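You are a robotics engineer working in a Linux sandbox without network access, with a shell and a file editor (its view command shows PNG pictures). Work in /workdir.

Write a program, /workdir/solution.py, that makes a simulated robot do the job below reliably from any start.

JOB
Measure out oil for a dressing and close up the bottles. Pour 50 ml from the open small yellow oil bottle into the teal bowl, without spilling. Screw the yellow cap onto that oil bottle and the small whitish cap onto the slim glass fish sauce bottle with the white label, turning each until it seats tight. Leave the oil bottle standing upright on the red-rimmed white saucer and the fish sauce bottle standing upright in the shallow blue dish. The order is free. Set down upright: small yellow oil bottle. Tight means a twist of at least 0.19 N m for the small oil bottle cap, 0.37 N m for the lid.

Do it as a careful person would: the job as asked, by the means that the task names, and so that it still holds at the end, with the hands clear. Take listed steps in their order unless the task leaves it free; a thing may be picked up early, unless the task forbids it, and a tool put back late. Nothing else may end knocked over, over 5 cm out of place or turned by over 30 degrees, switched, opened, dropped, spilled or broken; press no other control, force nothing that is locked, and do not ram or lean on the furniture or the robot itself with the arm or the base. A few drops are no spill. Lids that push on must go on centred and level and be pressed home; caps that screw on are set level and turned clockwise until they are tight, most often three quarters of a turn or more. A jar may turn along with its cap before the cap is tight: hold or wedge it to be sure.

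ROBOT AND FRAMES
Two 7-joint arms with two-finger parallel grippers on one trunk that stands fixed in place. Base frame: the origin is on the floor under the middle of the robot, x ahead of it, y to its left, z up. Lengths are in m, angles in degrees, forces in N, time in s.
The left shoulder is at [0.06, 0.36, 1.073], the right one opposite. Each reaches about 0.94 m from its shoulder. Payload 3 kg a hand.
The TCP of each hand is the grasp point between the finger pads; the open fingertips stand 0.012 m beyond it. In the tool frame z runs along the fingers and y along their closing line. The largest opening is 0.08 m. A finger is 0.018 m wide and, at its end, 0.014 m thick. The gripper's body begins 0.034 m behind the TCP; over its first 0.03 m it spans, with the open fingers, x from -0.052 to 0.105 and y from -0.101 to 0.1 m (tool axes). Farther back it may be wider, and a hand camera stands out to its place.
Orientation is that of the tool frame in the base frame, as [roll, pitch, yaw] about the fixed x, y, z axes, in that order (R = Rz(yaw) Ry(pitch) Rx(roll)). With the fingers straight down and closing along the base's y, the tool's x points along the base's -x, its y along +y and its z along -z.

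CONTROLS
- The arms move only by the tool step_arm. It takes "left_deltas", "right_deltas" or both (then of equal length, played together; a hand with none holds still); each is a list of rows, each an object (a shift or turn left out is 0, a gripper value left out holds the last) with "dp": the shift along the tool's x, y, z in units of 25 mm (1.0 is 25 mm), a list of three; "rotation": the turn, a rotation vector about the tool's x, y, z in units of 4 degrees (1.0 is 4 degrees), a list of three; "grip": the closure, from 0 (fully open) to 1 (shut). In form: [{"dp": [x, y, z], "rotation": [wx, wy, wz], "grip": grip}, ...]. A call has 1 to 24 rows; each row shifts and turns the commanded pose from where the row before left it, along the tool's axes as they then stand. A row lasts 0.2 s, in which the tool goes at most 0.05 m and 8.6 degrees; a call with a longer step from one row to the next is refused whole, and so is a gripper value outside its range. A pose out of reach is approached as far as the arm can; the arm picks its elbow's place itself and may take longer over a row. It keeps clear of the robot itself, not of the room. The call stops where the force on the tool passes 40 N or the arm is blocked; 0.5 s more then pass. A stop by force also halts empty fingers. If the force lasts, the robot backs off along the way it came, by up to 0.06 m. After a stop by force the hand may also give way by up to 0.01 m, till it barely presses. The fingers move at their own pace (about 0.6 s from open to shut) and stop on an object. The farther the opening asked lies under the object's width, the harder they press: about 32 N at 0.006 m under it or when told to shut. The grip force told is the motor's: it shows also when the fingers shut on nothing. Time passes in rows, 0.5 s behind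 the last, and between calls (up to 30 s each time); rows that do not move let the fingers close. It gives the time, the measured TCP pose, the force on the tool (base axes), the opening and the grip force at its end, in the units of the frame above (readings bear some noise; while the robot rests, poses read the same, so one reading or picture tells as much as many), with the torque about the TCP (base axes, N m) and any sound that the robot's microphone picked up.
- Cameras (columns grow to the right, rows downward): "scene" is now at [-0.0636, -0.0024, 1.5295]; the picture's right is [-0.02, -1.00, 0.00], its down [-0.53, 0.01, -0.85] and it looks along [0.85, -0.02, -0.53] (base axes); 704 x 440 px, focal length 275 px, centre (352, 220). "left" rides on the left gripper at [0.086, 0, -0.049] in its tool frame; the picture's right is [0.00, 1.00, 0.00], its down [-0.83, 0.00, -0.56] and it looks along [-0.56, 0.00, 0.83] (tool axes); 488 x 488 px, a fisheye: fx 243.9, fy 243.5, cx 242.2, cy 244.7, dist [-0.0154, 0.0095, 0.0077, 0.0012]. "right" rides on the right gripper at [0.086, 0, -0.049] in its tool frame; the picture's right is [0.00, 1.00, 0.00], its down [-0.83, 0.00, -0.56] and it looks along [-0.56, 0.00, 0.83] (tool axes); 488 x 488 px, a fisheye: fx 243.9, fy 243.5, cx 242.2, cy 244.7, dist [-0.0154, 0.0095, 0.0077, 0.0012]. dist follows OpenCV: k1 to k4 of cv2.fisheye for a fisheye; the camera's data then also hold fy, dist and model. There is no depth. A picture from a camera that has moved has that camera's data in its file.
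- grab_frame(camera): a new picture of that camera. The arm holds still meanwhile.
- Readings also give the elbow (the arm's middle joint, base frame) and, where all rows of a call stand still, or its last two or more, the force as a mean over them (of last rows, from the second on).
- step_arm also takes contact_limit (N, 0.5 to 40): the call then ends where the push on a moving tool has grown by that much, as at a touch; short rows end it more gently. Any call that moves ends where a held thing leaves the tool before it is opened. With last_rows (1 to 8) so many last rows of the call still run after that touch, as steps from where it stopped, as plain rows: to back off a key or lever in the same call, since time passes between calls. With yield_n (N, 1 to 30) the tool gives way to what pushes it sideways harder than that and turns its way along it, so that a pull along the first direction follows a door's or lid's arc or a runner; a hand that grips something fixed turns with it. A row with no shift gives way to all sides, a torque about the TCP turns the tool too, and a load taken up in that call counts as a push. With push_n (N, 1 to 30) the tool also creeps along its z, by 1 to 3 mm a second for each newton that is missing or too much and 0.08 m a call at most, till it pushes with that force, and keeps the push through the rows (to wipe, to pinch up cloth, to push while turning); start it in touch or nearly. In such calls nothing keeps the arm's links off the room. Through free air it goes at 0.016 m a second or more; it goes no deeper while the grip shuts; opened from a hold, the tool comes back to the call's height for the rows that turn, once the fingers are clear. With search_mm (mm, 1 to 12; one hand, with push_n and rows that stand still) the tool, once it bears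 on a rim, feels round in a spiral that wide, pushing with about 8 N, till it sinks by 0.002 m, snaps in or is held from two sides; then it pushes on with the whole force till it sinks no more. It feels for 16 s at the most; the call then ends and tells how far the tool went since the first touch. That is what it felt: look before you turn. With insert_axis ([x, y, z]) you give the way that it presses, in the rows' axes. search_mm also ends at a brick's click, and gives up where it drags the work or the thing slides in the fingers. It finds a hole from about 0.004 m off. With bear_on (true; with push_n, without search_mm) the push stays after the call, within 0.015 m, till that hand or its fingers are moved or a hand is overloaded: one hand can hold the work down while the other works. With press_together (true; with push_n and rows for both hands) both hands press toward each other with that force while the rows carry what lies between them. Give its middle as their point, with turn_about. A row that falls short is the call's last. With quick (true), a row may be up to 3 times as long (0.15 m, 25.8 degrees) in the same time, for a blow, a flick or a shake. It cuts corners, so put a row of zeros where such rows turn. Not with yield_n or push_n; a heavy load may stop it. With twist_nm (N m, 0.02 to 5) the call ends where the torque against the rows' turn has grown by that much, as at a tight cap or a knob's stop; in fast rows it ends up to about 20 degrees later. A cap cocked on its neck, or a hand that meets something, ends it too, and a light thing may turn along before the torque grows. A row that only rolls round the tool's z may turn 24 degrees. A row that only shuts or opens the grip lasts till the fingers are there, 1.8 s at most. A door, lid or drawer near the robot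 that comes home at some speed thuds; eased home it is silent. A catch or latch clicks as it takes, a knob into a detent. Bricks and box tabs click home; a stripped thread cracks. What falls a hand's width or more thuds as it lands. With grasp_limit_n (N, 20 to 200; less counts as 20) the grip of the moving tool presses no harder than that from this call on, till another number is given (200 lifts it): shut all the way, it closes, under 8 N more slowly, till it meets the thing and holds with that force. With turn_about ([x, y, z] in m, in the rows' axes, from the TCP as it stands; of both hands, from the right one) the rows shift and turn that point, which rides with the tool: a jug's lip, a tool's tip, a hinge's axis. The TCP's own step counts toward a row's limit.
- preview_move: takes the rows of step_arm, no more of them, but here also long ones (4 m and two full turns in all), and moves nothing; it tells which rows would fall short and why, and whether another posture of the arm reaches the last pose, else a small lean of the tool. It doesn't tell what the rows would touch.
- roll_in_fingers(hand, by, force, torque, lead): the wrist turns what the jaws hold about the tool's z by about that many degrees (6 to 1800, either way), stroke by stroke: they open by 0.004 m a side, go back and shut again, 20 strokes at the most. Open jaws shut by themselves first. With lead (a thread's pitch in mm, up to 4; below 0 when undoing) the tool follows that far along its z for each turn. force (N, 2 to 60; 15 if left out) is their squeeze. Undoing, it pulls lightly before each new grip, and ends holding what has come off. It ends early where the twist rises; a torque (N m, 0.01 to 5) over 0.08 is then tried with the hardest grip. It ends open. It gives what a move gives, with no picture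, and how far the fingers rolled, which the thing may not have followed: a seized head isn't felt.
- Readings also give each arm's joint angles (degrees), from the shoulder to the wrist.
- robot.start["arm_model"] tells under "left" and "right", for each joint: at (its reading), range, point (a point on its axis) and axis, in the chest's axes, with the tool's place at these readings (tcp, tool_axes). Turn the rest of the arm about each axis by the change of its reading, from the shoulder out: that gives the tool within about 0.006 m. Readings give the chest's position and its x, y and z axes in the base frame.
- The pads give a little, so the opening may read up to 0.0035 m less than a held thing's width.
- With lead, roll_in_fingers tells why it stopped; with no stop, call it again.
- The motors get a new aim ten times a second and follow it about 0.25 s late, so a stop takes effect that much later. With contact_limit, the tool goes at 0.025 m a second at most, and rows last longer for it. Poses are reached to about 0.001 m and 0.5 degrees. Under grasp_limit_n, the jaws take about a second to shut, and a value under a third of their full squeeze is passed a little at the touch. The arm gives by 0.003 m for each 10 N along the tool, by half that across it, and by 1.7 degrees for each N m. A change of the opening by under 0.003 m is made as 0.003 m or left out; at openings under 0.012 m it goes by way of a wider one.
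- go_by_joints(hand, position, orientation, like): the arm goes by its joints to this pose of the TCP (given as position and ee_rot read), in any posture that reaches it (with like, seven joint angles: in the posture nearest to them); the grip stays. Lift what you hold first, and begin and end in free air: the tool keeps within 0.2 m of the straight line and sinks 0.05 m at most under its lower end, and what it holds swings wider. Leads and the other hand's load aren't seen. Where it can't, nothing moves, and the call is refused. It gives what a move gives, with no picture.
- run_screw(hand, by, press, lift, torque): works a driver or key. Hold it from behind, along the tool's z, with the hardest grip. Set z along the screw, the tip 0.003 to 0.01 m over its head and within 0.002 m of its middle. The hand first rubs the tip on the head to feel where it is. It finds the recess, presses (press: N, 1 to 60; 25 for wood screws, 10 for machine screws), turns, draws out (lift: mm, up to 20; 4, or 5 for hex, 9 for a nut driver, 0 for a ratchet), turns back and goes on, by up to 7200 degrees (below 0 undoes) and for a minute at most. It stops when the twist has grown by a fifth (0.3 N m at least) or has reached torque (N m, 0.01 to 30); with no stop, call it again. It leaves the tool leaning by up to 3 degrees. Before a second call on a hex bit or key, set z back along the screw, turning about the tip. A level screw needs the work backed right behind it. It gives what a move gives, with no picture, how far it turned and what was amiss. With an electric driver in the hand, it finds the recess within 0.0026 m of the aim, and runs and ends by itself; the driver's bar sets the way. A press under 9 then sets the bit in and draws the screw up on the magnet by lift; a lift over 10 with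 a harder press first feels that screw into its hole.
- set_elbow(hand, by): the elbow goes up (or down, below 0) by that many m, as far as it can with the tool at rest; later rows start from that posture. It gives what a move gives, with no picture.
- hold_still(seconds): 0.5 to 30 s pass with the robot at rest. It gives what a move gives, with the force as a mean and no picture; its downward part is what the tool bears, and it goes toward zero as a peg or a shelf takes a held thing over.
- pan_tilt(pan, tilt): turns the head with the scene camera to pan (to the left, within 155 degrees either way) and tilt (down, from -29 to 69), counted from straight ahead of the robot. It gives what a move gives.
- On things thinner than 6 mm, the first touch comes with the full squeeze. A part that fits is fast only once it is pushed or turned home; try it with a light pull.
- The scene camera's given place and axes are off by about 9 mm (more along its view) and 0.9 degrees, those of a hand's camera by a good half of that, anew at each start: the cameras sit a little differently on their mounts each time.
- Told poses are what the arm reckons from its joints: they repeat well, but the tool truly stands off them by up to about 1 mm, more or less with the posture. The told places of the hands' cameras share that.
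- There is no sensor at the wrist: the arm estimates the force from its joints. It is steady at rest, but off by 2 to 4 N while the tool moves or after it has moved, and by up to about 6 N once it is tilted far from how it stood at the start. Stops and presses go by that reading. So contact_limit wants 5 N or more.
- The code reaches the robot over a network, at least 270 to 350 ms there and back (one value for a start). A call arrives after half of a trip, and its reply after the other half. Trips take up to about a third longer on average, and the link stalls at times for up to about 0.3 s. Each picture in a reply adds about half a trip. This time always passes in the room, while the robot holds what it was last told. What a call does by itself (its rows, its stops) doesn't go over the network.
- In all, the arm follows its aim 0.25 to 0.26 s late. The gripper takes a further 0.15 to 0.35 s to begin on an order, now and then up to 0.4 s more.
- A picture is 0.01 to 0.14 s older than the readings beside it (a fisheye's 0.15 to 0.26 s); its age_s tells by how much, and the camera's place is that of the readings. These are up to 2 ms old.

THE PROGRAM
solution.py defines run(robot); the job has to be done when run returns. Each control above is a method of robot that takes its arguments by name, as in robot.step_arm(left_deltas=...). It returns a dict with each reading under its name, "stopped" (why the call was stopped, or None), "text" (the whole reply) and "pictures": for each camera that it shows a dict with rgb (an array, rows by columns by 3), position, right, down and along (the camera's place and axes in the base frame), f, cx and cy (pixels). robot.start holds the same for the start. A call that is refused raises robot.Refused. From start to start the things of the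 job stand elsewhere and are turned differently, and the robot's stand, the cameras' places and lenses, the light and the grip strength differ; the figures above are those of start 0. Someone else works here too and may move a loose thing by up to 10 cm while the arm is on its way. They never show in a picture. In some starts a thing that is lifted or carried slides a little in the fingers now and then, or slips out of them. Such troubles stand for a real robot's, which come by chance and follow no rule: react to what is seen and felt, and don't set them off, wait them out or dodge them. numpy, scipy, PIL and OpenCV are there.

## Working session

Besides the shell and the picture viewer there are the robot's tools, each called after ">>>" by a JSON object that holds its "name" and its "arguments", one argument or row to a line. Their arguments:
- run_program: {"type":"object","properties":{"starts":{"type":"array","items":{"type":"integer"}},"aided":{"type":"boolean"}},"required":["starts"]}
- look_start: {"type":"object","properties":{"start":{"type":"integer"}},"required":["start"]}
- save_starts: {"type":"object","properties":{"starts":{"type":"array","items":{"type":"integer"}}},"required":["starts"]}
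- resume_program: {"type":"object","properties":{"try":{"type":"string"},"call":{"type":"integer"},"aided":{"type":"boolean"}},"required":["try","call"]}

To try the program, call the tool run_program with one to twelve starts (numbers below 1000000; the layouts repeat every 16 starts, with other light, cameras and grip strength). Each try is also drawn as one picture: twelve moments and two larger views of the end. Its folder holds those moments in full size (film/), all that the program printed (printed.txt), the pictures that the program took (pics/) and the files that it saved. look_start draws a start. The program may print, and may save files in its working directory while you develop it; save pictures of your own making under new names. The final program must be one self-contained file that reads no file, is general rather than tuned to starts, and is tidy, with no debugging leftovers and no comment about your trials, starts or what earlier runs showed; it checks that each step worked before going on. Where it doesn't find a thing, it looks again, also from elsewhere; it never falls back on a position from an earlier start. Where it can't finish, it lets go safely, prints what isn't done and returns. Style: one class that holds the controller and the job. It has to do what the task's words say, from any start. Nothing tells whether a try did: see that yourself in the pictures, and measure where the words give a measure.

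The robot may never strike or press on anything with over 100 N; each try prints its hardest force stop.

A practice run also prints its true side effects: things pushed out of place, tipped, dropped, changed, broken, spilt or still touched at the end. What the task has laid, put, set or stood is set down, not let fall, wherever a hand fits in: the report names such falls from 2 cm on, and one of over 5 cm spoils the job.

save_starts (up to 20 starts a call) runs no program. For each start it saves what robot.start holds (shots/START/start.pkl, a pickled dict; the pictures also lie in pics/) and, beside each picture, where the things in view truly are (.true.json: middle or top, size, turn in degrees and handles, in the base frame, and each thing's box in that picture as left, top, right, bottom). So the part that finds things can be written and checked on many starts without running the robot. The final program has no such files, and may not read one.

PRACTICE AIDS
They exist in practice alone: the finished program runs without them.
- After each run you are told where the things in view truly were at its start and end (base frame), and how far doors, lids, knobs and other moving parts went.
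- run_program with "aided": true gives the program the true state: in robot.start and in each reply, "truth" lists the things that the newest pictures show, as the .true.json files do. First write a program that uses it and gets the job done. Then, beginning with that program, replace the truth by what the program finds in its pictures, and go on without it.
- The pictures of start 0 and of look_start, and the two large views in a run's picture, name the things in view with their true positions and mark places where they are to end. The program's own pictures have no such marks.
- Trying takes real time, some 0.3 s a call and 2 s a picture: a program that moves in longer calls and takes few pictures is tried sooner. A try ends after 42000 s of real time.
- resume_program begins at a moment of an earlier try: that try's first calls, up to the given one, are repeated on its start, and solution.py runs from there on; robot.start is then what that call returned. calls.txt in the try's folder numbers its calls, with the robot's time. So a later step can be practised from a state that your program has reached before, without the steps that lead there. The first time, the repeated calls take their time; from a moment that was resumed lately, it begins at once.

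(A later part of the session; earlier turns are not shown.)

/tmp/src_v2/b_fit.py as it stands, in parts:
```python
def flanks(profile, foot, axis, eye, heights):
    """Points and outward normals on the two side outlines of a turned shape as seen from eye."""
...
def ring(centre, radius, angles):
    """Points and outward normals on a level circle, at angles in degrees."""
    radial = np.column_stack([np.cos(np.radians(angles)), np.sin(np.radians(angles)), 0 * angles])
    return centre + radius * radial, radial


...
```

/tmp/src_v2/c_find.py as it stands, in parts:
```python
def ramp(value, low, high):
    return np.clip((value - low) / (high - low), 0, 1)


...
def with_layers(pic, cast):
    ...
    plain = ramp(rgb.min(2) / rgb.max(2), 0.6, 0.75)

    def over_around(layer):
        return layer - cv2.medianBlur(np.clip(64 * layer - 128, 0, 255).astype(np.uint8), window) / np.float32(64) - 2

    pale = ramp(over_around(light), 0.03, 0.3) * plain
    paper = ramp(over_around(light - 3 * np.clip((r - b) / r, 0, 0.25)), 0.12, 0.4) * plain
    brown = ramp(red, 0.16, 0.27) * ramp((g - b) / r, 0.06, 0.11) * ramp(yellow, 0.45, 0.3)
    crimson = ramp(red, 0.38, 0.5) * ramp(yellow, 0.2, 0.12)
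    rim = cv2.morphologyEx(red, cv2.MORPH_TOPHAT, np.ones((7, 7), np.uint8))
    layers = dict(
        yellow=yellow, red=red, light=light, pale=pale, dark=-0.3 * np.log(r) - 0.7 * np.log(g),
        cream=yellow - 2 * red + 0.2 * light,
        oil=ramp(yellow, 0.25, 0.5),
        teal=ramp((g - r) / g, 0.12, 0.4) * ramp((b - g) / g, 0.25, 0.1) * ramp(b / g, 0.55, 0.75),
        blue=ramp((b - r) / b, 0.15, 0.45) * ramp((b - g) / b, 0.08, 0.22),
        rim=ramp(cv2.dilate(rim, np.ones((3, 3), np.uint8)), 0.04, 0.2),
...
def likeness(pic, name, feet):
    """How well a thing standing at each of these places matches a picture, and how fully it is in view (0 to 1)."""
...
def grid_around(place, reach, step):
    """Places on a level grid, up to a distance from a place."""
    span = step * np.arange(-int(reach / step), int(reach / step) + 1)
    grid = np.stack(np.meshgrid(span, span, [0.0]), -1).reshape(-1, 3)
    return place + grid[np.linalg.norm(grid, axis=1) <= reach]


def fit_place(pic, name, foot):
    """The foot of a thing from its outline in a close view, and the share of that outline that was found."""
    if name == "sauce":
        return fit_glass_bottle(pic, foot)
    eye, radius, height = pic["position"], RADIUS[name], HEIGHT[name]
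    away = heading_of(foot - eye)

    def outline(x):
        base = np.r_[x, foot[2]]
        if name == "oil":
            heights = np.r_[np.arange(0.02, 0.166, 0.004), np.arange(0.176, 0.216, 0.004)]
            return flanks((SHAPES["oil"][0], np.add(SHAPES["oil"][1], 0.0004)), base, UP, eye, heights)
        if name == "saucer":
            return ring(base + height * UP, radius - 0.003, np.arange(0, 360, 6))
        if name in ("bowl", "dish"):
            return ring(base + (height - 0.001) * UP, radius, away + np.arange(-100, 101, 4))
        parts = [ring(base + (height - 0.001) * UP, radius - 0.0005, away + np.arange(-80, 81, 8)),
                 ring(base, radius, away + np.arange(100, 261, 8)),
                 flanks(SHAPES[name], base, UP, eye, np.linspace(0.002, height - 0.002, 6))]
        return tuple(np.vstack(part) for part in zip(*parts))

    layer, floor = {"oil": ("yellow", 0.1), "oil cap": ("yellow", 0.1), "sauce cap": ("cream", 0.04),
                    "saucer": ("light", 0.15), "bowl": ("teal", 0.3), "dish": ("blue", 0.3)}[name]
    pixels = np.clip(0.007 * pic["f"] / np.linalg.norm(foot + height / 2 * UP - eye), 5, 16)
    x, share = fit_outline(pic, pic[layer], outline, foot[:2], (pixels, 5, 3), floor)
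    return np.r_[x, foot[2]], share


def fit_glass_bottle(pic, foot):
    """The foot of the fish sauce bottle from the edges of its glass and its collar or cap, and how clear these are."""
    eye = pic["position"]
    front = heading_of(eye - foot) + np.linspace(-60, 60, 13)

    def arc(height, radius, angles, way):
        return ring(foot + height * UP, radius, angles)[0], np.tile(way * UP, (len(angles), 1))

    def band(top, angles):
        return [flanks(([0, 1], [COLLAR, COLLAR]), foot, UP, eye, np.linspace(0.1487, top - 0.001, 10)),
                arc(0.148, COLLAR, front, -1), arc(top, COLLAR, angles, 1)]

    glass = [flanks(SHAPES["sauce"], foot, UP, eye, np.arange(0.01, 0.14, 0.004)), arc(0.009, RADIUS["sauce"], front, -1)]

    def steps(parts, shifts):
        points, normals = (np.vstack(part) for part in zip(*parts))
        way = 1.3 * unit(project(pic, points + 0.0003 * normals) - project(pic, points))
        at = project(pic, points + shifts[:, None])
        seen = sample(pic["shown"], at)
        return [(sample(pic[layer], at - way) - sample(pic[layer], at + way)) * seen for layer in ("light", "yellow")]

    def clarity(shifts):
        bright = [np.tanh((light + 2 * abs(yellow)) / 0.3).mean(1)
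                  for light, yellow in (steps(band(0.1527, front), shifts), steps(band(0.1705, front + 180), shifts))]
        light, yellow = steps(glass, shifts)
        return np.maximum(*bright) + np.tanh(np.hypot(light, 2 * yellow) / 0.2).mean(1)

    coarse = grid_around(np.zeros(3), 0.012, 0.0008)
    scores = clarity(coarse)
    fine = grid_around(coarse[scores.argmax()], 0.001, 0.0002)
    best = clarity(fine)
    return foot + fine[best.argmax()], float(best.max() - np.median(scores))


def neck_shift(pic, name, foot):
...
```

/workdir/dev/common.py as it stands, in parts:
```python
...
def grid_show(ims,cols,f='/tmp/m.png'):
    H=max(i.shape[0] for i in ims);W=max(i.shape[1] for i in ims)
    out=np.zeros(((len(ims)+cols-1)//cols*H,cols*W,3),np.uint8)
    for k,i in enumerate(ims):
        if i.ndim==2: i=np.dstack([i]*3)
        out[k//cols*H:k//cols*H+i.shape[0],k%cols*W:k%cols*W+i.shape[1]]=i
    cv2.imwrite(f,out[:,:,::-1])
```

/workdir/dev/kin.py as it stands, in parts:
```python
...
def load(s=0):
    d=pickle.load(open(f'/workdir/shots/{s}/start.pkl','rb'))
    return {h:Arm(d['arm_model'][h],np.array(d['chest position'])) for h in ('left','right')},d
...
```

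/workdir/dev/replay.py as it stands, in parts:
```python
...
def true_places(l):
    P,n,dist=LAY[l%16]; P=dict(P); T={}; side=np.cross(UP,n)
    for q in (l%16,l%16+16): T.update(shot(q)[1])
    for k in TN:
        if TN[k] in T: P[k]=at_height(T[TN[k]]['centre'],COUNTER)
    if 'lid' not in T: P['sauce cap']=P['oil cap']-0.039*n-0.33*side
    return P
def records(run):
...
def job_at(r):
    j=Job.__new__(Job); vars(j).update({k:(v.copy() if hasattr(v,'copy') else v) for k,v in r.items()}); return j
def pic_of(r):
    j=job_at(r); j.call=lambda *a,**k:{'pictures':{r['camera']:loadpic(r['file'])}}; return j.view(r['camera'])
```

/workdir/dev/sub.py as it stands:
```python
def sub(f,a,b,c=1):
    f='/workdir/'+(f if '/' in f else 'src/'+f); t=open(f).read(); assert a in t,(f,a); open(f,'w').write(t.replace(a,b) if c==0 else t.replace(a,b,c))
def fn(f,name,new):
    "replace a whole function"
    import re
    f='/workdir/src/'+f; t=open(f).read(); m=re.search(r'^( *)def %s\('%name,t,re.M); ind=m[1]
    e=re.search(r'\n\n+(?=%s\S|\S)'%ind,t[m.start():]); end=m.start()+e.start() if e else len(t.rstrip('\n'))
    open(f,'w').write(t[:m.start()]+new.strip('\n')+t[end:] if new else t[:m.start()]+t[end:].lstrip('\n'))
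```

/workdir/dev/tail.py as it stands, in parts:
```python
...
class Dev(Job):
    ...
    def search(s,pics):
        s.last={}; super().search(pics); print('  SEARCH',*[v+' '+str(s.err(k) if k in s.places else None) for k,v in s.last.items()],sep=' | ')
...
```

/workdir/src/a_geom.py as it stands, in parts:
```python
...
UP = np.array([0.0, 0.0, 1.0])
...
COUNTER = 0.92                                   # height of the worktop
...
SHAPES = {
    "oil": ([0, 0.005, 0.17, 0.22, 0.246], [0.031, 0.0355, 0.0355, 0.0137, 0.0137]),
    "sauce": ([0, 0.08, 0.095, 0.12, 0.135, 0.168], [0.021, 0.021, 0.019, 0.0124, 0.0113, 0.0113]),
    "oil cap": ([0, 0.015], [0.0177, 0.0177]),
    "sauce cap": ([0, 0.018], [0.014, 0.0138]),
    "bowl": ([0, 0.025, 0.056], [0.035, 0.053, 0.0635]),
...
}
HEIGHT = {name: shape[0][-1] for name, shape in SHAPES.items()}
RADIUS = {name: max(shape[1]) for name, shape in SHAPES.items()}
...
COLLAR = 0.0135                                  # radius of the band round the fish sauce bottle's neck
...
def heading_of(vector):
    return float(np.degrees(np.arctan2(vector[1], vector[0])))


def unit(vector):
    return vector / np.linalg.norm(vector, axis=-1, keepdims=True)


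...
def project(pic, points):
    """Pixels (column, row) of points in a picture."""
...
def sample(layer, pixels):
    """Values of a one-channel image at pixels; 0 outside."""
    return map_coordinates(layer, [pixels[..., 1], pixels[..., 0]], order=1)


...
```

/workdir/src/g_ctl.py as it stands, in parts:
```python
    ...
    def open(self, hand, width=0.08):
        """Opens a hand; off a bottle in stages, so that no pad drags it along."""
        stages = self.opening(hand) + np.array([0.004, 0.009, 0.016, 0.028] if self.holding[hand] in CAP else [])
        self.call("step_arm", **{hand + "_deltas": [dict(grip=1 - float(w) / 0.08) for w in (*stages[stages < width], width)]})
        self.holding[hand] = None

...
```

```bash
cd /workdir && cat dev/tail.py dev/replay.py dev/t36.py dev/t29.py dev/t30.py dev/sub.py; cat build.sh; sed -n 1,60p dev/common.py
```

```text
import time,os,sys,traceback,pickle
np.set_printoptions(precision=4,suppress=True,linewidth=200,legacy='1.25')
NT={'small oil bottle':'oil','small oil bottle cap':'oil cap','cheese bowl':'bowl','saucer':'saucer','fish sauce bottle':'sauce','lid':'sauce cap','shallow dish':'dish'}
_fit_place,_neck_shift,_oil_level,_in_hand=fit_place,neck_shift,oil_level,oil_bottle_in_hand
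SURVEY_ONLY=False
class Dev(Job):
    def __init__(s,robot):
        s.n=0; s.T={}; s.last={}; s.t0=time.time(); super().__init__(robot); s.note_truth(robot.start)
    def note_truth(s,r):
        for t in r.get('truth') or []:
            if t['name'] in NT:
                k=NT[t['name']]; old=s.T.get(k); s.T[k]=t; h=[h for h in HANDS if s.holding[h]==k]
                if h:
                    p,R=s.pose(h[0]); print('    INHAND',k,(R.T@(t['centre']-p)*1000).round(),t.get('tilt'),'%.1f'%np.degrees(np.arccos(np.clip(abs(R[2,0 if k in CAP else 2]),0,1))))
                elif old and (np.linalg.norm(np.subtract(old['centre'],t['centre']))>0.004 or abs((old.get('tilt') or 0)-(t.get('tilt') or 0))>3): print('    TRUTH MOVED',k,old['centre'],t['centre'],t.get('tilt'))
    def err(s,k,p=None):
        p=s.places[k] if p is None else p
        return ((p-s.T[k]['centre'])[:2]*1000).round(1) if k in s.T else p[:2]
    def call(s,control,**k):
        t0=time.time()
        try: r=super().call(control,**k)
        except RuntimeError as e: print('REFUSED',e); raise
        s.n+=1
        if control=='grab_frame':
            print(s.n,'pic',k['camera']); s.note_truth(r)
            with open('views.pkl','ab') as f: pickle.dump(dict({a:b for a,b in vars(s).items() if a not in ('robot','state')},camera=k['camera'],stack=[x.name for x in traceback.extract_stack()[-8:]],state={a:b for a,b in s.state.items() if a.startswith(('left_','right_'))}),f)
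            return r
        if s.state['t']>2000 or time.time()-s.t0>8500: raise KeyboardInterrupt
        h=k.get('hand') or ('left' if 'left_deltas' in k else 'right' if 'right_deltas' in k else None)
        extra=[l for l in r['text'].split('\n') if not l.startswith(('left_','right_','chest','head','t:','stops so far')) and 'joints allow' not in l]
        o={a:b for a,b in k.items() if a not in ('left_deltas','right_deltas','hand','position','orientation','like')}
        for hh in ([h] if h else HANDS):
            g=lambda x:s.state[hh+'_'+x]
            print(s.n,control[:5],hh[0],'t%.1f w%.0f'%(s.state['t'],time.time()-t0),g('position'),'F',g('force'),'Tz',g('torque')[2],s.state[OTHER[hh]+'_torque'][2],'g',g('gripper_width'),g('finger_force'),'q',[round(x) for x in g('joint angles')],o or '','STOP '+r['stopped'][:150] if r['stopped'] else '','EXTRA %s'%extra if extra else '')
        return r
    def match(s,name,pics,feet):
        res=super().match(name,pics,feet); sc=(res[0]*res[1]).sum(0); iv=res[2]; i=sc.argmax(); far=np.linalg.norm(feet-feet[i],axis=1)>0.04
        near=np.linalg.norm(feet-s.places.get(name,feet[i]),axis=1)<0.013
        s.last[name]='%s %.2f%s'%(name,sc[near].max(initial=0),'' if iv[near].all() else '?')+('' if near[i] else '<%.2f@%.0f'%(sc[i],1000*gap(feet[i],s.places[name])))+('/%.2f'%sc[far].max() if len(feet)>5000 else '')
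        return res
    def track(s,pics):
        s.last={}; r=super().track(pics); print('  TRACK',*s.last.values(),r if any(r) else '',sep=' | '); return r
    def search(s,pics):
        s.last={}; super().search(pics); print('  SEARCH',*[v+' '+str(s.err(k) if k in s.places else None) for k,v in s.last.items()],sep=' | ')
    def next_step(s):
        pickle.dump({k:v for k,v in vars(s).items() if k not in ('robot','state')},open('plan%d.pkl'%s.n,'wb'))
        t0=time.process_time(); st=p=super().next_step()
        print('STEP',p['step'].__name__,p['name'],p.get('onto') or '',p['hand'][0],'t%.0f w%.0f plan %.0fs'%(s.state['t'],time.time()-s.t0,time.process_time()-t0),{k:(round(float(v),2) if not isinstance(v,str) else v) for k,v in {**p.get('grip',{}),**p}.items() if np.isscalar(v)},*[f'{k}{s.err(k)}' for k in s.places if s.T])
        return st
    def survey(s):
        s.rounds=getattr(s,'rounds',[])+[len(s.to_do)]
        if s.rounds.count(len(s.to_do))>8: raise KeyboardInterrupt
        super().survey()
        if SURVEY_ONLY: s.peek(); raise KeyboardInterrupt
    def gauge(s,*a):
        v=super().gauge(*a); print('GAUGE %.1f poured %.1f'%(v,s.poured),getattr(s,'meant',0)); return v
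    def dip(s,plan,volume,amount):
        s.meant=amount; super().dip(plan,volume,amount)
    def roll(s,hand,angle,step,**k):
        r=super().roll(hand,angle,step,**k)
        if k: print('  ROLL %.0f z %.4f'%(r[0],s.pose(hand)[0][2]),(r[1] or '')[-60:])
        return r
def fit_place(pic,name,foot):
    f,sh=_fit_place(pic,name,foot)
    if sys._getframe(1).f_code.co_name!='note' and sys._getframe(2).f_code.co_name!='note': print('  FIT',name,J.err(name,f),'%.2f'%sh)
    return f,sh
def neck_shift(pic,name,foot):
    d=_neck_shift(pic,name,foot); print('  NECK',name,(d[:2]*1000).round(1),J.err(name,foot+d)); return d
_slide=cap_slide
def cap_slide(pic,cap):
    r=_slide(pic,cap); print('  SLIDE %.1f'%(1000*r)); return r
def oil_level(pic,foot):
    r=_oil_level(pic,foot); print('  LEVEL %.4f %.2f'%r); return r
def oil_bottle_in_hand(pic,height):
    r=_in_hand(pic,height); print('  LIE',((r[0]+0.17*r[1])*1000).round(1),r[1].round(3),'%.2f'%r[2]); return r
def run(robot):
    global J
    so=sys.stdout; sys.stdout=open('log.txt','w',buffering=1)
    try:
        J=Dev(robot); J.run()
    except KeyboardInterrupt: print('ABORT')
    except Exception: traceback.print_exc(file=sys.stdout); print('CRASH',file=so)
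    print('END t%.0f w%.0f'%(J.state['t'],time.time()-J.t0)); sys.stdout=so; print('%.0f'%J.poured,*[a+b for a,b in J.to_do if not SURVEY_ONLY])
from common import *
import types,os
from devjob import TN
LAY=pickle.load(open('/workdir/dev/layouts.pkl','rb'))
def true_places(l):
    P,n,dist=LAY[l%16]; P=dict(P); T={}; side=np.cross(UP,n)
    for q in (l%16,l%16+16): T.update(shot(q)[1])
    for k in TN:
        if TN[k] in T: P[k]=at_height(T[TN[k]]['centre'],COUNTER)
    if 'lid' not in T: P['sauce cap']=P['oil cap']-0.039*n-0.33*side
    return P
def records(run):
    out=[]
    with open(f'/workdir/runs/{run}/views.pkl','rb') as f:
        try:
            while 1: out.append(pickle.load(f))
        except EOFError: pass
    fs=sorted((f for f in glob.glob(f'/workdir/runs/{run}/pics/*.png') if '/000_' not in f),key=lambda f:int(os.path.basename(f).split('_')[0]))
    for r,f in zip(out,fs): r['file']=f
    return out
def job_at(r):
    j=Job.__new__(Job); vars(j).update({k:(v.copy() if hasattr(v,'copy') else v) for k,v in r.items()}); return j
def pic_of(r):
    j=job_at(r); j.call=lambda *a,**k:{'pictures':{r['camera']:loadpic(r['file'])}}; return j.view(r['camera'])
from replay import *
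# cache close sauce pictures with truth
D=[]
for run in sorted(glob.glob('/workdir/runs/01[359]_start*')):
    run=os.path.basename(run)
    for r in records(run):
        if 'locate' in r['stack'] and 'sauce' in r['T'] and 'pick_cap' not in r['stack'] and gap(r['places']['sauce'],r['state'][r['camera']+'_position'])<0.105:
            p,M=job_at(r).pose(r['camera'])
            if abs((r['places']['sauce']-p)@M[:,1])>.01: continue
            pic=pic_of(r); true=np.array(r['T']['sauce']['centre'])-HEIGHT['sauce']/2*UP
            D.append(dict(run=run,n=r['n'],true=true,capped='sauce' in r['caps_on'],place=r['places']['sauce'],pic={k:v for k,v in pic.items() if not(isinstance(v,np.ndarray) and v.size>1e4) or k in('rgb','light','yellow','red','shown','body','streak')}))
pickle.dump(D,open('/tmp/sauce.pkl','wb')); print(len(D))
from replay import *
# search for each thing afresh in every survey of a run
def surveys(run):
    R=[r for r in records(run) if r['stack'][-4:-2]==['survey','views'] or r['stack'][-5:-3]==['survey','views']]
    return [R[i:i+3] for i in range(0,len(R)-2,3)]
if __name__=='__main__':
  for run in sys.argv[1:]:
    out=[]
    for R in surveys(run)[:9]:
        j=job_at(R[-1]); name='sauce'
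        if ('stand',name) not in j.to_do: continue
        pics=[pic_of(r) for r in R]; true=j.places.pop(name); j.missing={name}; m=j.match
        def match(name,pics,feet,*a):
            res=m(name,pics,feet,*a); sc=(res[0]*res[1]).sum(0); near=np.linalg.norm((feet-true)[:,:2],axis=1)<0.03
            out.append('%s%.2f/%.2f'%('c' if name in j.caps_on else '',sc[near].max(),sc[~near].max())); return res
        j.match=match; j.search(pics)
    print(run,' '.join(out).replace('0.','.'),flush=True)
from replay import *
# first survey margins, without and with the scene picture
for run in sys.argv[1:]:
    R=records(run); first=[r for r in R[:6] if 'survey' in r['stack'] and 'peek' not in r['stack']]; j=job_at(R[len(first)]); out=[]
    hand=[pic_of(r) for r in first if r['camera']!='scene']; sc=[pic_of(dict(first[-1],scene_turn=j.scene_turn))]
    for name in ('sauce','sauce cap'):
      for pics in (hand,hand+sc,hand+sc*3):
        j=job_at(R[len(first)]); true=true_places(int(run.split('start')[1]))[name]
        for k in ('sauce cap','oil cap',name): j.places.pop(k,0)
        if name!='sauce': j.places['sauce']=true_places(int(run.split('start')[1]))['sauce']
        j.missing={name}; m=j.match
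        def match(name,pics,feet,*a):
            res=m(name,pics,feet,*a); s=(res[0]*res[1]).sum(0); near=np.linalg.norm((feet-true)[:,:2],axis=1)<0.035
            out.append('%.2f/%.2f'%(s[near].max(),s[~near].max())); return res
        j.match=match; j.search(pics)
      out.append('|')
    print(run[:3],run[9:],' '.join(out).replace('0.','.'),flush=True)
def sub(f,a,b,c=1):
    f='/workdir/'+(f if '/' in f else 'src/'+f); t=open(f).read(); assert a in t,(f,a); open(f,'w').write(t.replace(a,b) if c==0 else t.replace(a,b,c))
def fn(f,name,new):
    "replace a whole function"
    import re
    f='/workdir/src/'+f; t=open(f).read(); m=re.search(r'^( *)def %s\('%name,t,re.M); ind=m[1]
    e=re.search(r'\n\n+(?=%s\S|\S)'%ind,t[m.start():]); end=m.start()+e.start() if e else len(t.rstrip('\n'))
    open(f,'w').write(t[:m.start()]+new.strip('\n')+t[end:] if new else t[:m.start()]+t[end:].lstrip('\n'))
#!/bin/bash
cd /workdir; python - "$1" <<'P'
import glob,sys
out=''
for f in sorted(glob.glob('src/[a-z]_*.py')):
    t=open(f).read().strip('\n'); out+=('' if not out else '\n' if t.startswith('    ') else '\n\n')+t+'\n'
if sys.argv[1]=='dev': out+=open('dev/tail.py').read()
open('solution.py','w').write(out)
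P
python -m pyflakes solution.py 2>/dev/null; python -c "import solution" && wc -l solution.py
import sys,glob,json,pickle,re,numpy as np,cv2
np.set_printoptions(precision=4,suppress=True,linewidth=200)
src=''.join(open(f).read()+'\n' for f in sorted(glob.glob('/workdir/src/[a-z]_*.py')))
exec(compile(src,'/tmp/all_src.py','exec'))
import linecache; linecache.cache['/tmp/all_src.py']=(len(src),None,src.splitlines(True),'/tmp/all_src.py')
from cam import loadpic,save
def shot(s):
    d=pickle.load(open(f'/workdir/shots/{s}/start.pkl','rb'))
    T={}
    for c in ('scene','left','right'):
        for t in json.load(open(f'/workdir/shots/{s}/pics/000_{c}.true.json'))['things']: T[t['name']]=t
    return d,T
def grid_show(ims,cols,f='/tmp/m.png'):
    H=max(i.shape[0] for i in ims);W=max(i.shape[1] for i in ims)
    out=np.zeros(((len(ims)+cols-1)//cols*H,cols*W,3),np.uint8)
    for k,i in enumerate(ims):
        if i.ndim==2: i=np.dstack([i]*3)
        out[k//cols*H:k//cols*H+i.shape[0],k%cols*W:k%cols*W+i.shape[1]]=i
    cv2.imwrite(f,out[:,:,::-1])
```

```bash
cd /workdir/dev && ls -la /tmp/sauce.pkl && cat > t37.py <<'E'
from replay import *
D=pickle.load(open('/tmp/sauce.pkl','rb'))
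VIS=([0,0.08,0.095,0.118,0.135,0.168],[0.0215,0.0212,0.0185,0.011,0.0099,0.0099])
def fit2(pic,foot,mode):
    eye = pic["position"]
    front = heading_of(eye - foot) + np.linspace(-60, 60, 13)
    def arc(height, radius, angles, way):
        return ring(foot + height * UP, radius, angles)[0], np.tile(way * UP, (len(angles), 1))
    def band(top, angles):
        return [flanks(([0, 1], [COLLAR, COLLAR]), foot, UP, eye, np.linspace(0.1487, top - 0.001, 10)),
                arc(0.148, COLLAR, front, -1), arc(top, COLLAR, angles, 1)]
    glass = [flanks(VIS if mode&1 else SHAPES["sauce"], foot, UP, eye, np.arange(0.01, 0.14, 0.004)), arc(0.009, RADIUS["sauce"], front, -1)]
    def steps(parts, shifts):
        points, normals = (np.vstack(part) for part in zip(*parts))
        way = 1.3 * unit(project(pic, points + 0.0003 * normals) - project(pic, points))
        at = project(pic, points + shifts[:, None])
        seen = sample(pic["shown"], at)
        return [(sample(pic[layer], at - way) - sample(pic[layer], at + way)) * seen for layer in ("light", "yellow","red")]
    k=0.5 if mode&4 else 1
    def clarity(shifts):
        bright = [np.tanh((light + 2 * abs(yellow)-(3*red if mode&2 else 0)) / 0.3/k).mean(1)
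                  for light, yellow,red in (steps(band(0.1527, front), shifts), steps(band(0.1705, front + 180), shifts))]
        light, yellow,red = steps(glass, shifts)
        return np.maximum(*bright) + np.tanh(np.hypot(light, 2 * yellow) / 0.2/k).mean(1)
    coarse = grid_around(np.zeros(3), 0.012, 0.0008)
    scores = clarity(coarse)
    fine = grid_around(coarse[scores.argmax()], 0.001, 0.0002)
    best = clarity(fine)
    return foot + fine[best.argmax()], float(best.max() - np.median(scores))
for mode in map(int,sys.argv[1:]):
    rng=np.random.default_rng(0); R=[]
    for d in D:
        pic=d['pic']; a=unit((d['true']-pic['position'])*[1,1,0]); s=np.cross(UP,a)
        f,sh=fit2(pic,d['true']+np.r_[rng.uniform(-.005,.005,2),0],mode); e=f-d['true']
        _,no=fit2(pic,d['true']+s*rng.choice([-1,1])*rng.uniform(.03,.07),mode)
        R.append([e@a*1e3,e@s*1e3,sh,no,likeness(pic,'sauce',f[None])[0][0]])
    R=np.array(R); print(mode,'mean',R[:,:2].mean(0).round(2),'sd',R[:,:2].std(0).round(2),'max',abs(R[:,:2]).max(0).round(1),'share',np.quantile(R[:,2],[0,.01,.05,.5]).round(2),'none',np.quantile(R[:,3],[.5,.9,1]).round(2),'like',np.quantile(R[:,4],[0,.01,.05,.5]).round(2))
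    print('   ',[(D[i]['run'][2:].replace('_start','/'),D[i]['n'],*R[i,[0,1,2,4]].round(2).tolist()) for i in np.argsort(R[:,2])[:4]])
E
python t37.py 0 1 2 & python t37.py 3 5 7; wait
```

```text
-rw-r--r-- 1 agent agent 1466247868 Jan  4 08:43 /tmp/sauce.pkl
0 mean [1.18 0.77] sd [1.55 0.99] max [7.4 4.4] share [0.29 0.36 0.45 0.68] none [0.26 0.43 0.73] like [-0.15 -0.01  0.35  0.76]
    [('9/10', 94, 2.94, 2.56, 0.29, 0.34), ('9/11', 452, 2.39, 3.59, 0.34, 0.82), ('9/11', 367, 4.61, 3.35, 0.35, 0.82), ('3/12', 481, 2.12, 2.83, 0.4, 0.48)]
1 mean [1.16 0.71] sd [1.51 0.9 ] max [7.2 4.2] share [0.35 0.4  0.51 0.75] none [0.25 0.39 0.72] like [-0.15 -0.01  0.34  0.75]
    [('9/10', 94, -0.43, 1.39, 0.35, 0.21), ('9/11', 367, 0.19, 1.01, 0.38, 0.69), ('9/11', 452, 1.93, 1.03, 0.39, 0.78), ('9/15', 24, 5.08, 0.49, 0.43, 0.35)]
2 mean [1.3  0.77] sd [1.52 1.02] max [6.5 4.2] share [0.39 0.47 0.54 0.72] none [0.3  0.49 0.88] like [-0.15 -0.01  0.35  0.75]
    [('9/10', 94, 2.94, 2.56, 0.39, 0.34), ('9/11', 367, 4.42, 3.31, 0.43, 0.82), ('3/12', 481, 6.45, 4.08, 0.47, 0.39), ('9/14', 409, -0.13, 0.72, 0.47, 0.9)]
3 mean [1.23 0.71] sd [1.5  0.92] max [6.8 4.2] share [0.44 0.53 0.57 0.8 ] none [0.29 0.48 0.88] like [-0.15 -0.    0.33  0.75]
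    [('9/10', 94, 0.21, 1.39, 0.44, 0.21), ('9/11', 367, 1.06, 0.78, 0.52, 0.74), ('9/19', 366, 2.96, 1.16, 0.53, 0.91), ('9/4', 274, -0.11, -1.14, 0.53, 0.86)]
5 mean [1.46 0.76] sd [1.99 0.97] max [12.4  4.5] share [0.41 0.53 0.62 0.87] none [0.29 0.48 0.73] like [-0.15  0.    0.34  0.76]
    [('9/10', 94, -0.43, 1.39, 0.41, 0.21), ('9/11', 367, 0.43, 0.86, 0.44, 0.7), ('9/11', 452, 1.93, 1.03, 0.53, 0.78), ('3/4', 255, -0.12, -0.24, 0.54, 0.89)]
7 mean [1.39 0.75] sd [1.87 0.98] max [12.6  4.3] share [0.48 0.55 0.63 0.9 ] none [0.34 0.55 0.94] like [-0.14  0.    0.34  0.76]
    [('9/14', 409, -0.39, 1.03, 0.48, 0.92), ('9/10', 94, -0.05, 1.26, 0.54, 0.21), ('9/4', 274, 0.03, -1.28, 0.54, 0.86), ('9/19', 366, 3.88, 1.73, 0.57, 1.03)]
```

```bash
cd /workdir/dev && cat > x.py <<'E'
from sub import *
fn('c_find.py','fit_glass_bottle','''
def fit_glass_bottle(pic, foot):
    """The foot of the fish sauce bottle from the edges of its glass and its collar or cap, and how clear these are."""
    eye = pic["position"]
    front = heading_of(eye - foot) + np.linspace(-60, 60, 13)

    def arc(height, radius, angles, way):
        return ring(foot + height * UP, radius, angles)[0], np.tile(way * UP, (len(angles), 1))

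    def band(top, angles):
        return [flanks(([0, 1], [COLLAR, COLLAR]), foot, UP, eye, np.linspace(0.1487, top - 0.001, 10)),
                arc(0.148, COLLAR, front, -1), arc(top, COLLAR, angles, 1)]

    glass = [flanks(GLASS_EDGE, foot, UP, eye, np.arange(0.01, 0.14, 0.004)), arc(0.009, RADIUS["sauce"], front, -1)]

    def steps(parts, shifts):
        points, normals = (np.vstack(part) for part in zip(*parts))
        way = 1.3 * unit(project(pic, points + 0.0003 * normals) - project(pic, points))
        at = project(pic, points + shifts[:, None])
        seen = sample(pic["shown"], at)
        return [(sample(pic[layer], at - way) - sample(pic[layer], at + way)) * seen for layer in ("light", "yellow", "red")]

    def clarity(shifts):
        bright = [np.tanh((light + 2 * abs(yellow) - 3 * red) / 0.3).mean(1)
                  for light, yellow, red in (steps(band(0.1527, front), shifts), steps(band(0.1705, front + 180), shifts))]
        light, yellow, _ = steps(glass, shifts)
        return np.maximum(*bright) + np.tanh(np.hypot(light, 2 * yellow) / 0.2).mean(1)

    coarse = grid_around(np.zeros(3), 0.012, 0.0008)
    scores = clarity(coarse)
    fine = grid_around(coarse[scores.argmax()], 0.001, 0.0002)
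    best = clarity(fine)
    return foot + fine[best.argmax()], float(best.max() - np.median(scores))
''')
sub('a_geom.py','HEIGHT = {name','GLASS_EDGE = ([0, 0.08, 0.095, 0.118, 0.135], [0.0215, 0.0212, 0.0185, 0.011, 0.0099])   # as the sauce bottle looks\nHEIGHT = {name')
E
python x.py; cat > t38.py <<'E'
from replay import *
D=pickle.load(open('/tmp/sauce.pkl','rb'))
L=[likeness(d['pic'],'sauce',grid_around(d['true'],0.016,0.004))[0].max() for d in D]
print(np.quantile(L,[0,.02,.05,.1,.5]))
ims=[]
for i in np.argsort(L)[:10]:
    d=D[i]; c=project(d['pic'],d['true']+.07*UP).astype(int); sl=np.s_[max(c[1]-170,0):c[1]+90,c[0]-70:c[0]+70]
    print(d['run'],d['n'],round(L[i],2),d['capped'])
    ims.append(np.hstack([d['pic']['rgb'][sl],np.dstack([(d['pic']['body'][sl]*255).astype(np.uint8)]*3)]))
grid_show(ims,5)
E
python t38.py
```

```text
[0.2436 0.3904 0.4881 0.5579 0.8113]
019_start1 261 0.24 True
019_start12 555 0.24 True
013_start0 414 0.32 True
019_start1 259 0.34 True
019_start12 553 0.38 True
013_start1 211 0.4 True
013_start1 213 0.4 True
013_start12 635 0.44 True
019_start2 187 0.46 False
013_start12 584 0.48 True
```

View /tmp/m.png

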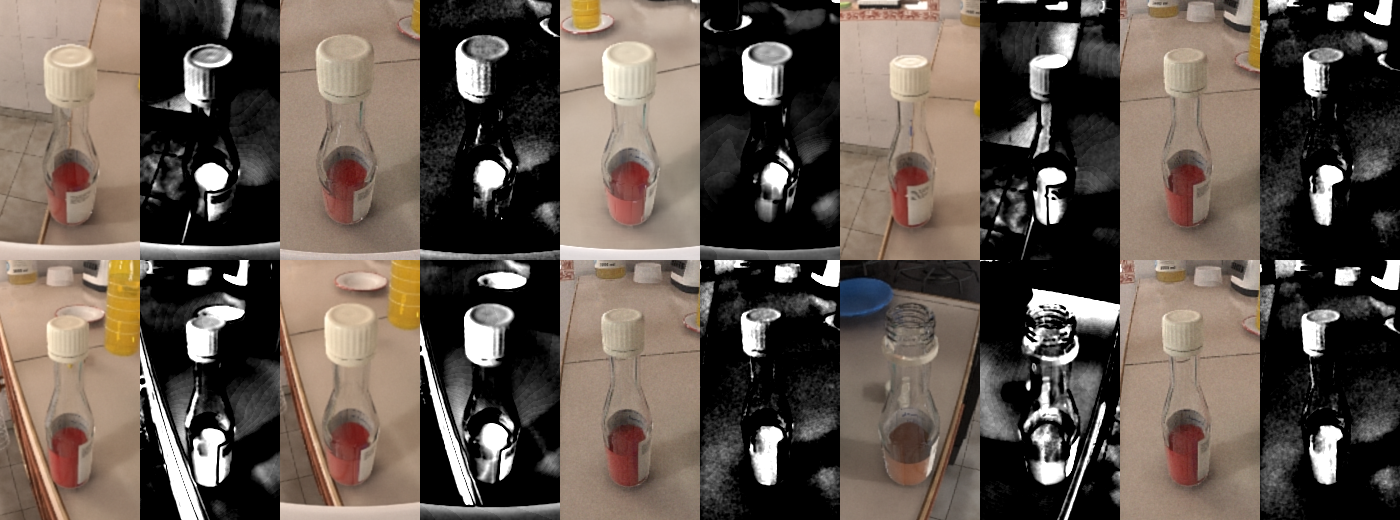

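```bash
cd /workdir/dev && rm /tmp/sauce.pkl; (python t29.py 019_start1 019_start12 019_start13 019_start10 > /tmp/a.txt &  python t29.py 019_start2 019_start11 019_start14 019_start15 019_start23 >/tmp/b.txt; wait; cat /tmp/a.txt /tmp/b.txt); sed -i 's/crimson = ramp(red, 0.38, 0.5)/crimson = ramp(red, 0.28, 0.4)/' ../src/c_find.py; echo; (python t29.py 019_start1 019_start12 019_start13 019_start10 > /tmp/a.txt &  python t29.py 019_start2 019_start11 019_start14 019_start15 019_start23 >/tmp/b.txt; wait; cat /tmp/a.txt /tmp/b.txt)
cat > t39.py <<'E'
from replay import *
ims=[]
for run in ['019_start10','019_start11','019_start13','019_start2']:
    R=records(run); first=[r for r in R[:6] if 'survey' in r['stack'] and 'peek' not in r['stack']]
    true=true_places(int(run.split('start')[1]))['sauce cap']
    for r in first:
        pic=pic_of(r); c=project(pic,true+.009*UP).astype(int); sl=np.s_[c[1]-22:c[1]+22,c[0]-22:c[0]+22]
        g=lambda a:np.dstack([(np.clip(a,0,1)*255).astype(np.uint8)]*3)
        im=np.hstack([pic['rgb'][sl],g(pic['pale'][sl]),g((pic['cream'][sl]-np.median(pic['cream'][sl]))*5)])
        ims.append(cv2.resize(im,None,fx=2.2,fy=2.2,interpolation=cv2.INTER_NEAREST) if im.size else np.zeros((5,5,3),np.uint8))
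grid_show(ims,5)
E
python t39.py
```

```text
019_start1 .76/.33 .77/.32 c.72/.33
019_start12 .86/.74 .87/.48 .78/.38 .65/.41 .62/.47 .63/.38 .96/.35 1.00/.43 c.95/.39
019_start13 .68/.40 .68/.38 .61/.39 .52/.37 .61/.37 .60/.40 .59/.38 .62/.40 .56/.34
019_start10 .81/.38 .86/.46 .35/.36 .31/.36
019_start2 .82/.34 .79/.35 .77/.35 .78/.38 .87/.36 c.80/.33
019_start11 .96/.36 .96/.35 .95/.36 .94/.32 .89/.41 .97/.44 1.05/.44 .89/.31 c.92/.42
019_start14 .60/.41 .53/.40 .76/.49 .99/.49 c1.00/.45
019_start15 .90/.28 c.94/.30 c.91/.32
019_start23 1.09/.43 .93/.53 .88/.55 1.02/.45 .99/.42 .98/.41 .88/.43 .97/.41 c1.01/.40

019_start1 .76/.33 .77/.32 c.74/.33
019_start12 .86/.74 .87/.48 .78/.38 .65/.41 .62/.47 .63/.38 .96/.35 1.00/.43 c1.01/.39
019_start13 .68/.40 .68/.38 .61/.39 .52/.37 .61/.37 .60/.40 .59/.38 .62/.40 .56/.34
019_start10 .81/.38 .86/.46 .35/.33 .31/.36
019_start2 .82/.34 .79/.35 .77/.35 .78/.38 .87/.36 c.87/.33
019_start11 .96/.27 .96/.26 .95/.29 .94/.32 .89/.41 .97/.44 1.05/.44 .89/.31 c.92/.42
019_start14 .60/.41 .53/.40 .76/.49 .99/.49 c1.01/.44
019_start15 .90/.28 c.94/.30 c.92/.29
019_start23 1.09/.43 .93/.53 .88/.55 1.02/.45 .99/.42 .98/.41 .88/.43 .97/.41 c1.01/.40
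```

View /tmp/m.png

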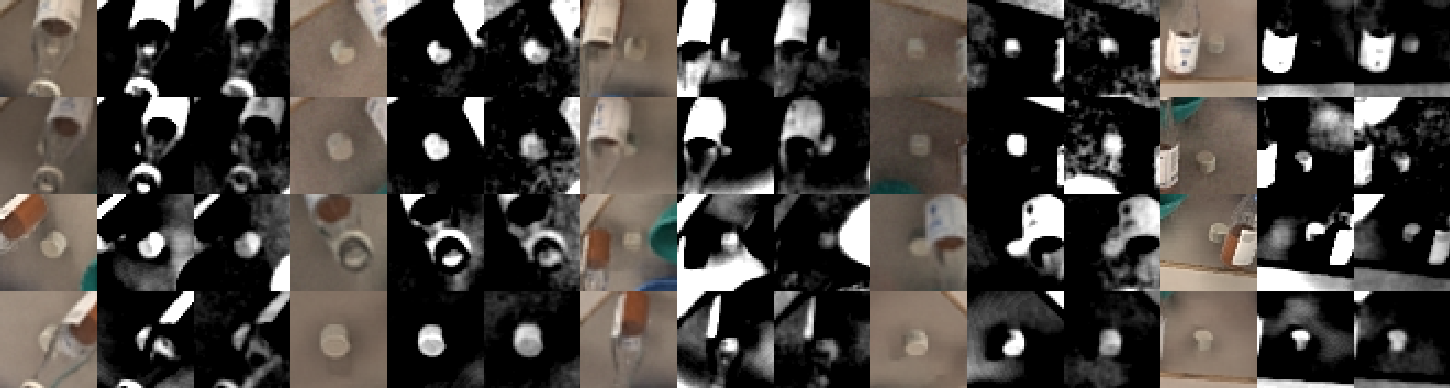

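```bash
cd /workdir/dev && ls ../runs | cut -c1-3 | uniq -c | tr '\n' ' '; cat > t40.py <<'E'
from replay import *
import common
def variants(pic):
    rgb=(cv2.GaussianBlur(pic["rgb"].astype(np.float32),(0,0),0.7)+4)/pic['cast']; plain=ramp(rgb.min(2)/rgb.max(2),0.6,0.75)
    window = 2 * int(np.clip(14 / (pic["position"][2] - COUNTER), 25, 100)) + 1
    oa=lambda layer,w=window: layer - cv2.medianBlur(np.clip(64 * layer - 128, 0, 255).astype(np.uint8), w) / np.float32(64) - 2
    c=oa(4*pic['cream']+1); c2=oa(4*pic['cream']+1,window//4*2+1); p2=ramp(rgb.min(2)/rgb.max(2),0.55,0.65)
    return [pic['pale'],ramp(c,.1,.45)*p2,ramp(c2,.1,.45)*p2,ramp(c2,.08,.35)*p2,(ramp(c2,.1,.45)*p2+pic['pale'])/2]
for run in sys.argv[1:]:
    R=records(run); first=[r for r in R[:6] if 'survey' in r['stack'] and 'peek' not in r['stack']]; out=[]
    hand=[dict(pic_of(r),cast=r['casts'][r['camera']]) for r in first if r['camera']!='scene']; V=[variants(p) for p in hand]; name='sauce cap'; T=true_places(int(run.split('start')[1]))
    for k in range(len(V[0])):
        j=job_at(R[len(first)]); true=T[name]; j.places.pop(name,0); j.places['sauce']=T['sauce']
        j.missing={name}; m=j.match
        def match(name,pics,feet,*a):
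            res=m(name,pics,feet,*a); s=(res[0]*res[1]).sum(0); near=np.linalg.norm((feet-true)[:,:2],axis=1)<0.035
            out.append('%.2f/%.2f'%(s[near].max(),s[~near].max())); return res
        j.match=match; j.search([dict(p,pale=v[k]) for p,v in zip(hand,V)])
    print(run[:3],run[9:].rjust(2),' '.join(out).replace('0.','.'),flush=True)
E
ls ../runs | grep -E '^(019|013)' | xargs -P2 -n6 python t40.py
```

```text
      1 002       1 003       1 004       1 005       4 006      12 008      12 009      12 010       2 011      12 012      12 013       1 014      12 015       1 016       1 017       1 018      12 019       8 020 013  0 .81/.29 .84/.44 .85/.43 .90/.44 .83/.28
013  4 .73/.38 .76/.56 .88/.56 .93/.56 .81/.42
013  1 .87/.28 .94/.37 .97/.42 .98/.46 .92/.31
013  5 .79/.34 .94/.41 .95/.44 .96/.46 .87/.38
013 12 .85/.32 .83/.31 .88/.36 .87/.35 .86/.26
013  6 .71/.23 .79/.37 .81/.34 .82/.37 .76/.25
013 14 .91/.31 .94/.37 .95/.36 .96/.38 .93/.33
013  7 .77/.26 .92/.35 .92/.38 .94/.39 .85/.24
013  2 .77/.24 .86/.38 .89/.35 .92/.38 .83/.25
013  8 .78/.27 .87/.39 .90/.39 .93/.44 .84/.29
013  3 .93/.29 .96/.36 .97/.43 .98/.43 .95/.30
013  9 .82/.33 .86/.43 .89/.48 .90/.47 .86/.33
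019  1 .88/.27 .91/.42 .95/.52 .97/.53 .91/.31
019 15 .74/.25 .82/.30 .82/.51 .84/.56 .78/.33
019 10 .52/.19 .59/.28 .63/.37 .64/.37 .57/.20
019 19 .85/.24 .89/.32 .92/.40 .93/.40 .88/.25
019 11 .89/.24 .86/.33 .87/.38 .85/.40 .88/.23
019  2 .76/.26 .89/.37 .92/.37 .93/.36 .84/.25
019 12 .83/.30 .81/.34 .87/.35 .87/.36 .84/.27
019 23 .79/.23 .93/.47 .93/.43 .95/.44 .86/.25
019 13 .57/.29 .55/.37 .67/.44 .73/.42 .62/.28
019  4 .75/.36 .81/.52 .88/.51 .89/.52 .81/.37
019 14 .90/.31 .94/.41 .95/.41 .96/.39 .93/.36
019  5 .83/.27 .92/.41 .93/.41 .96/.43 .88/.33
```

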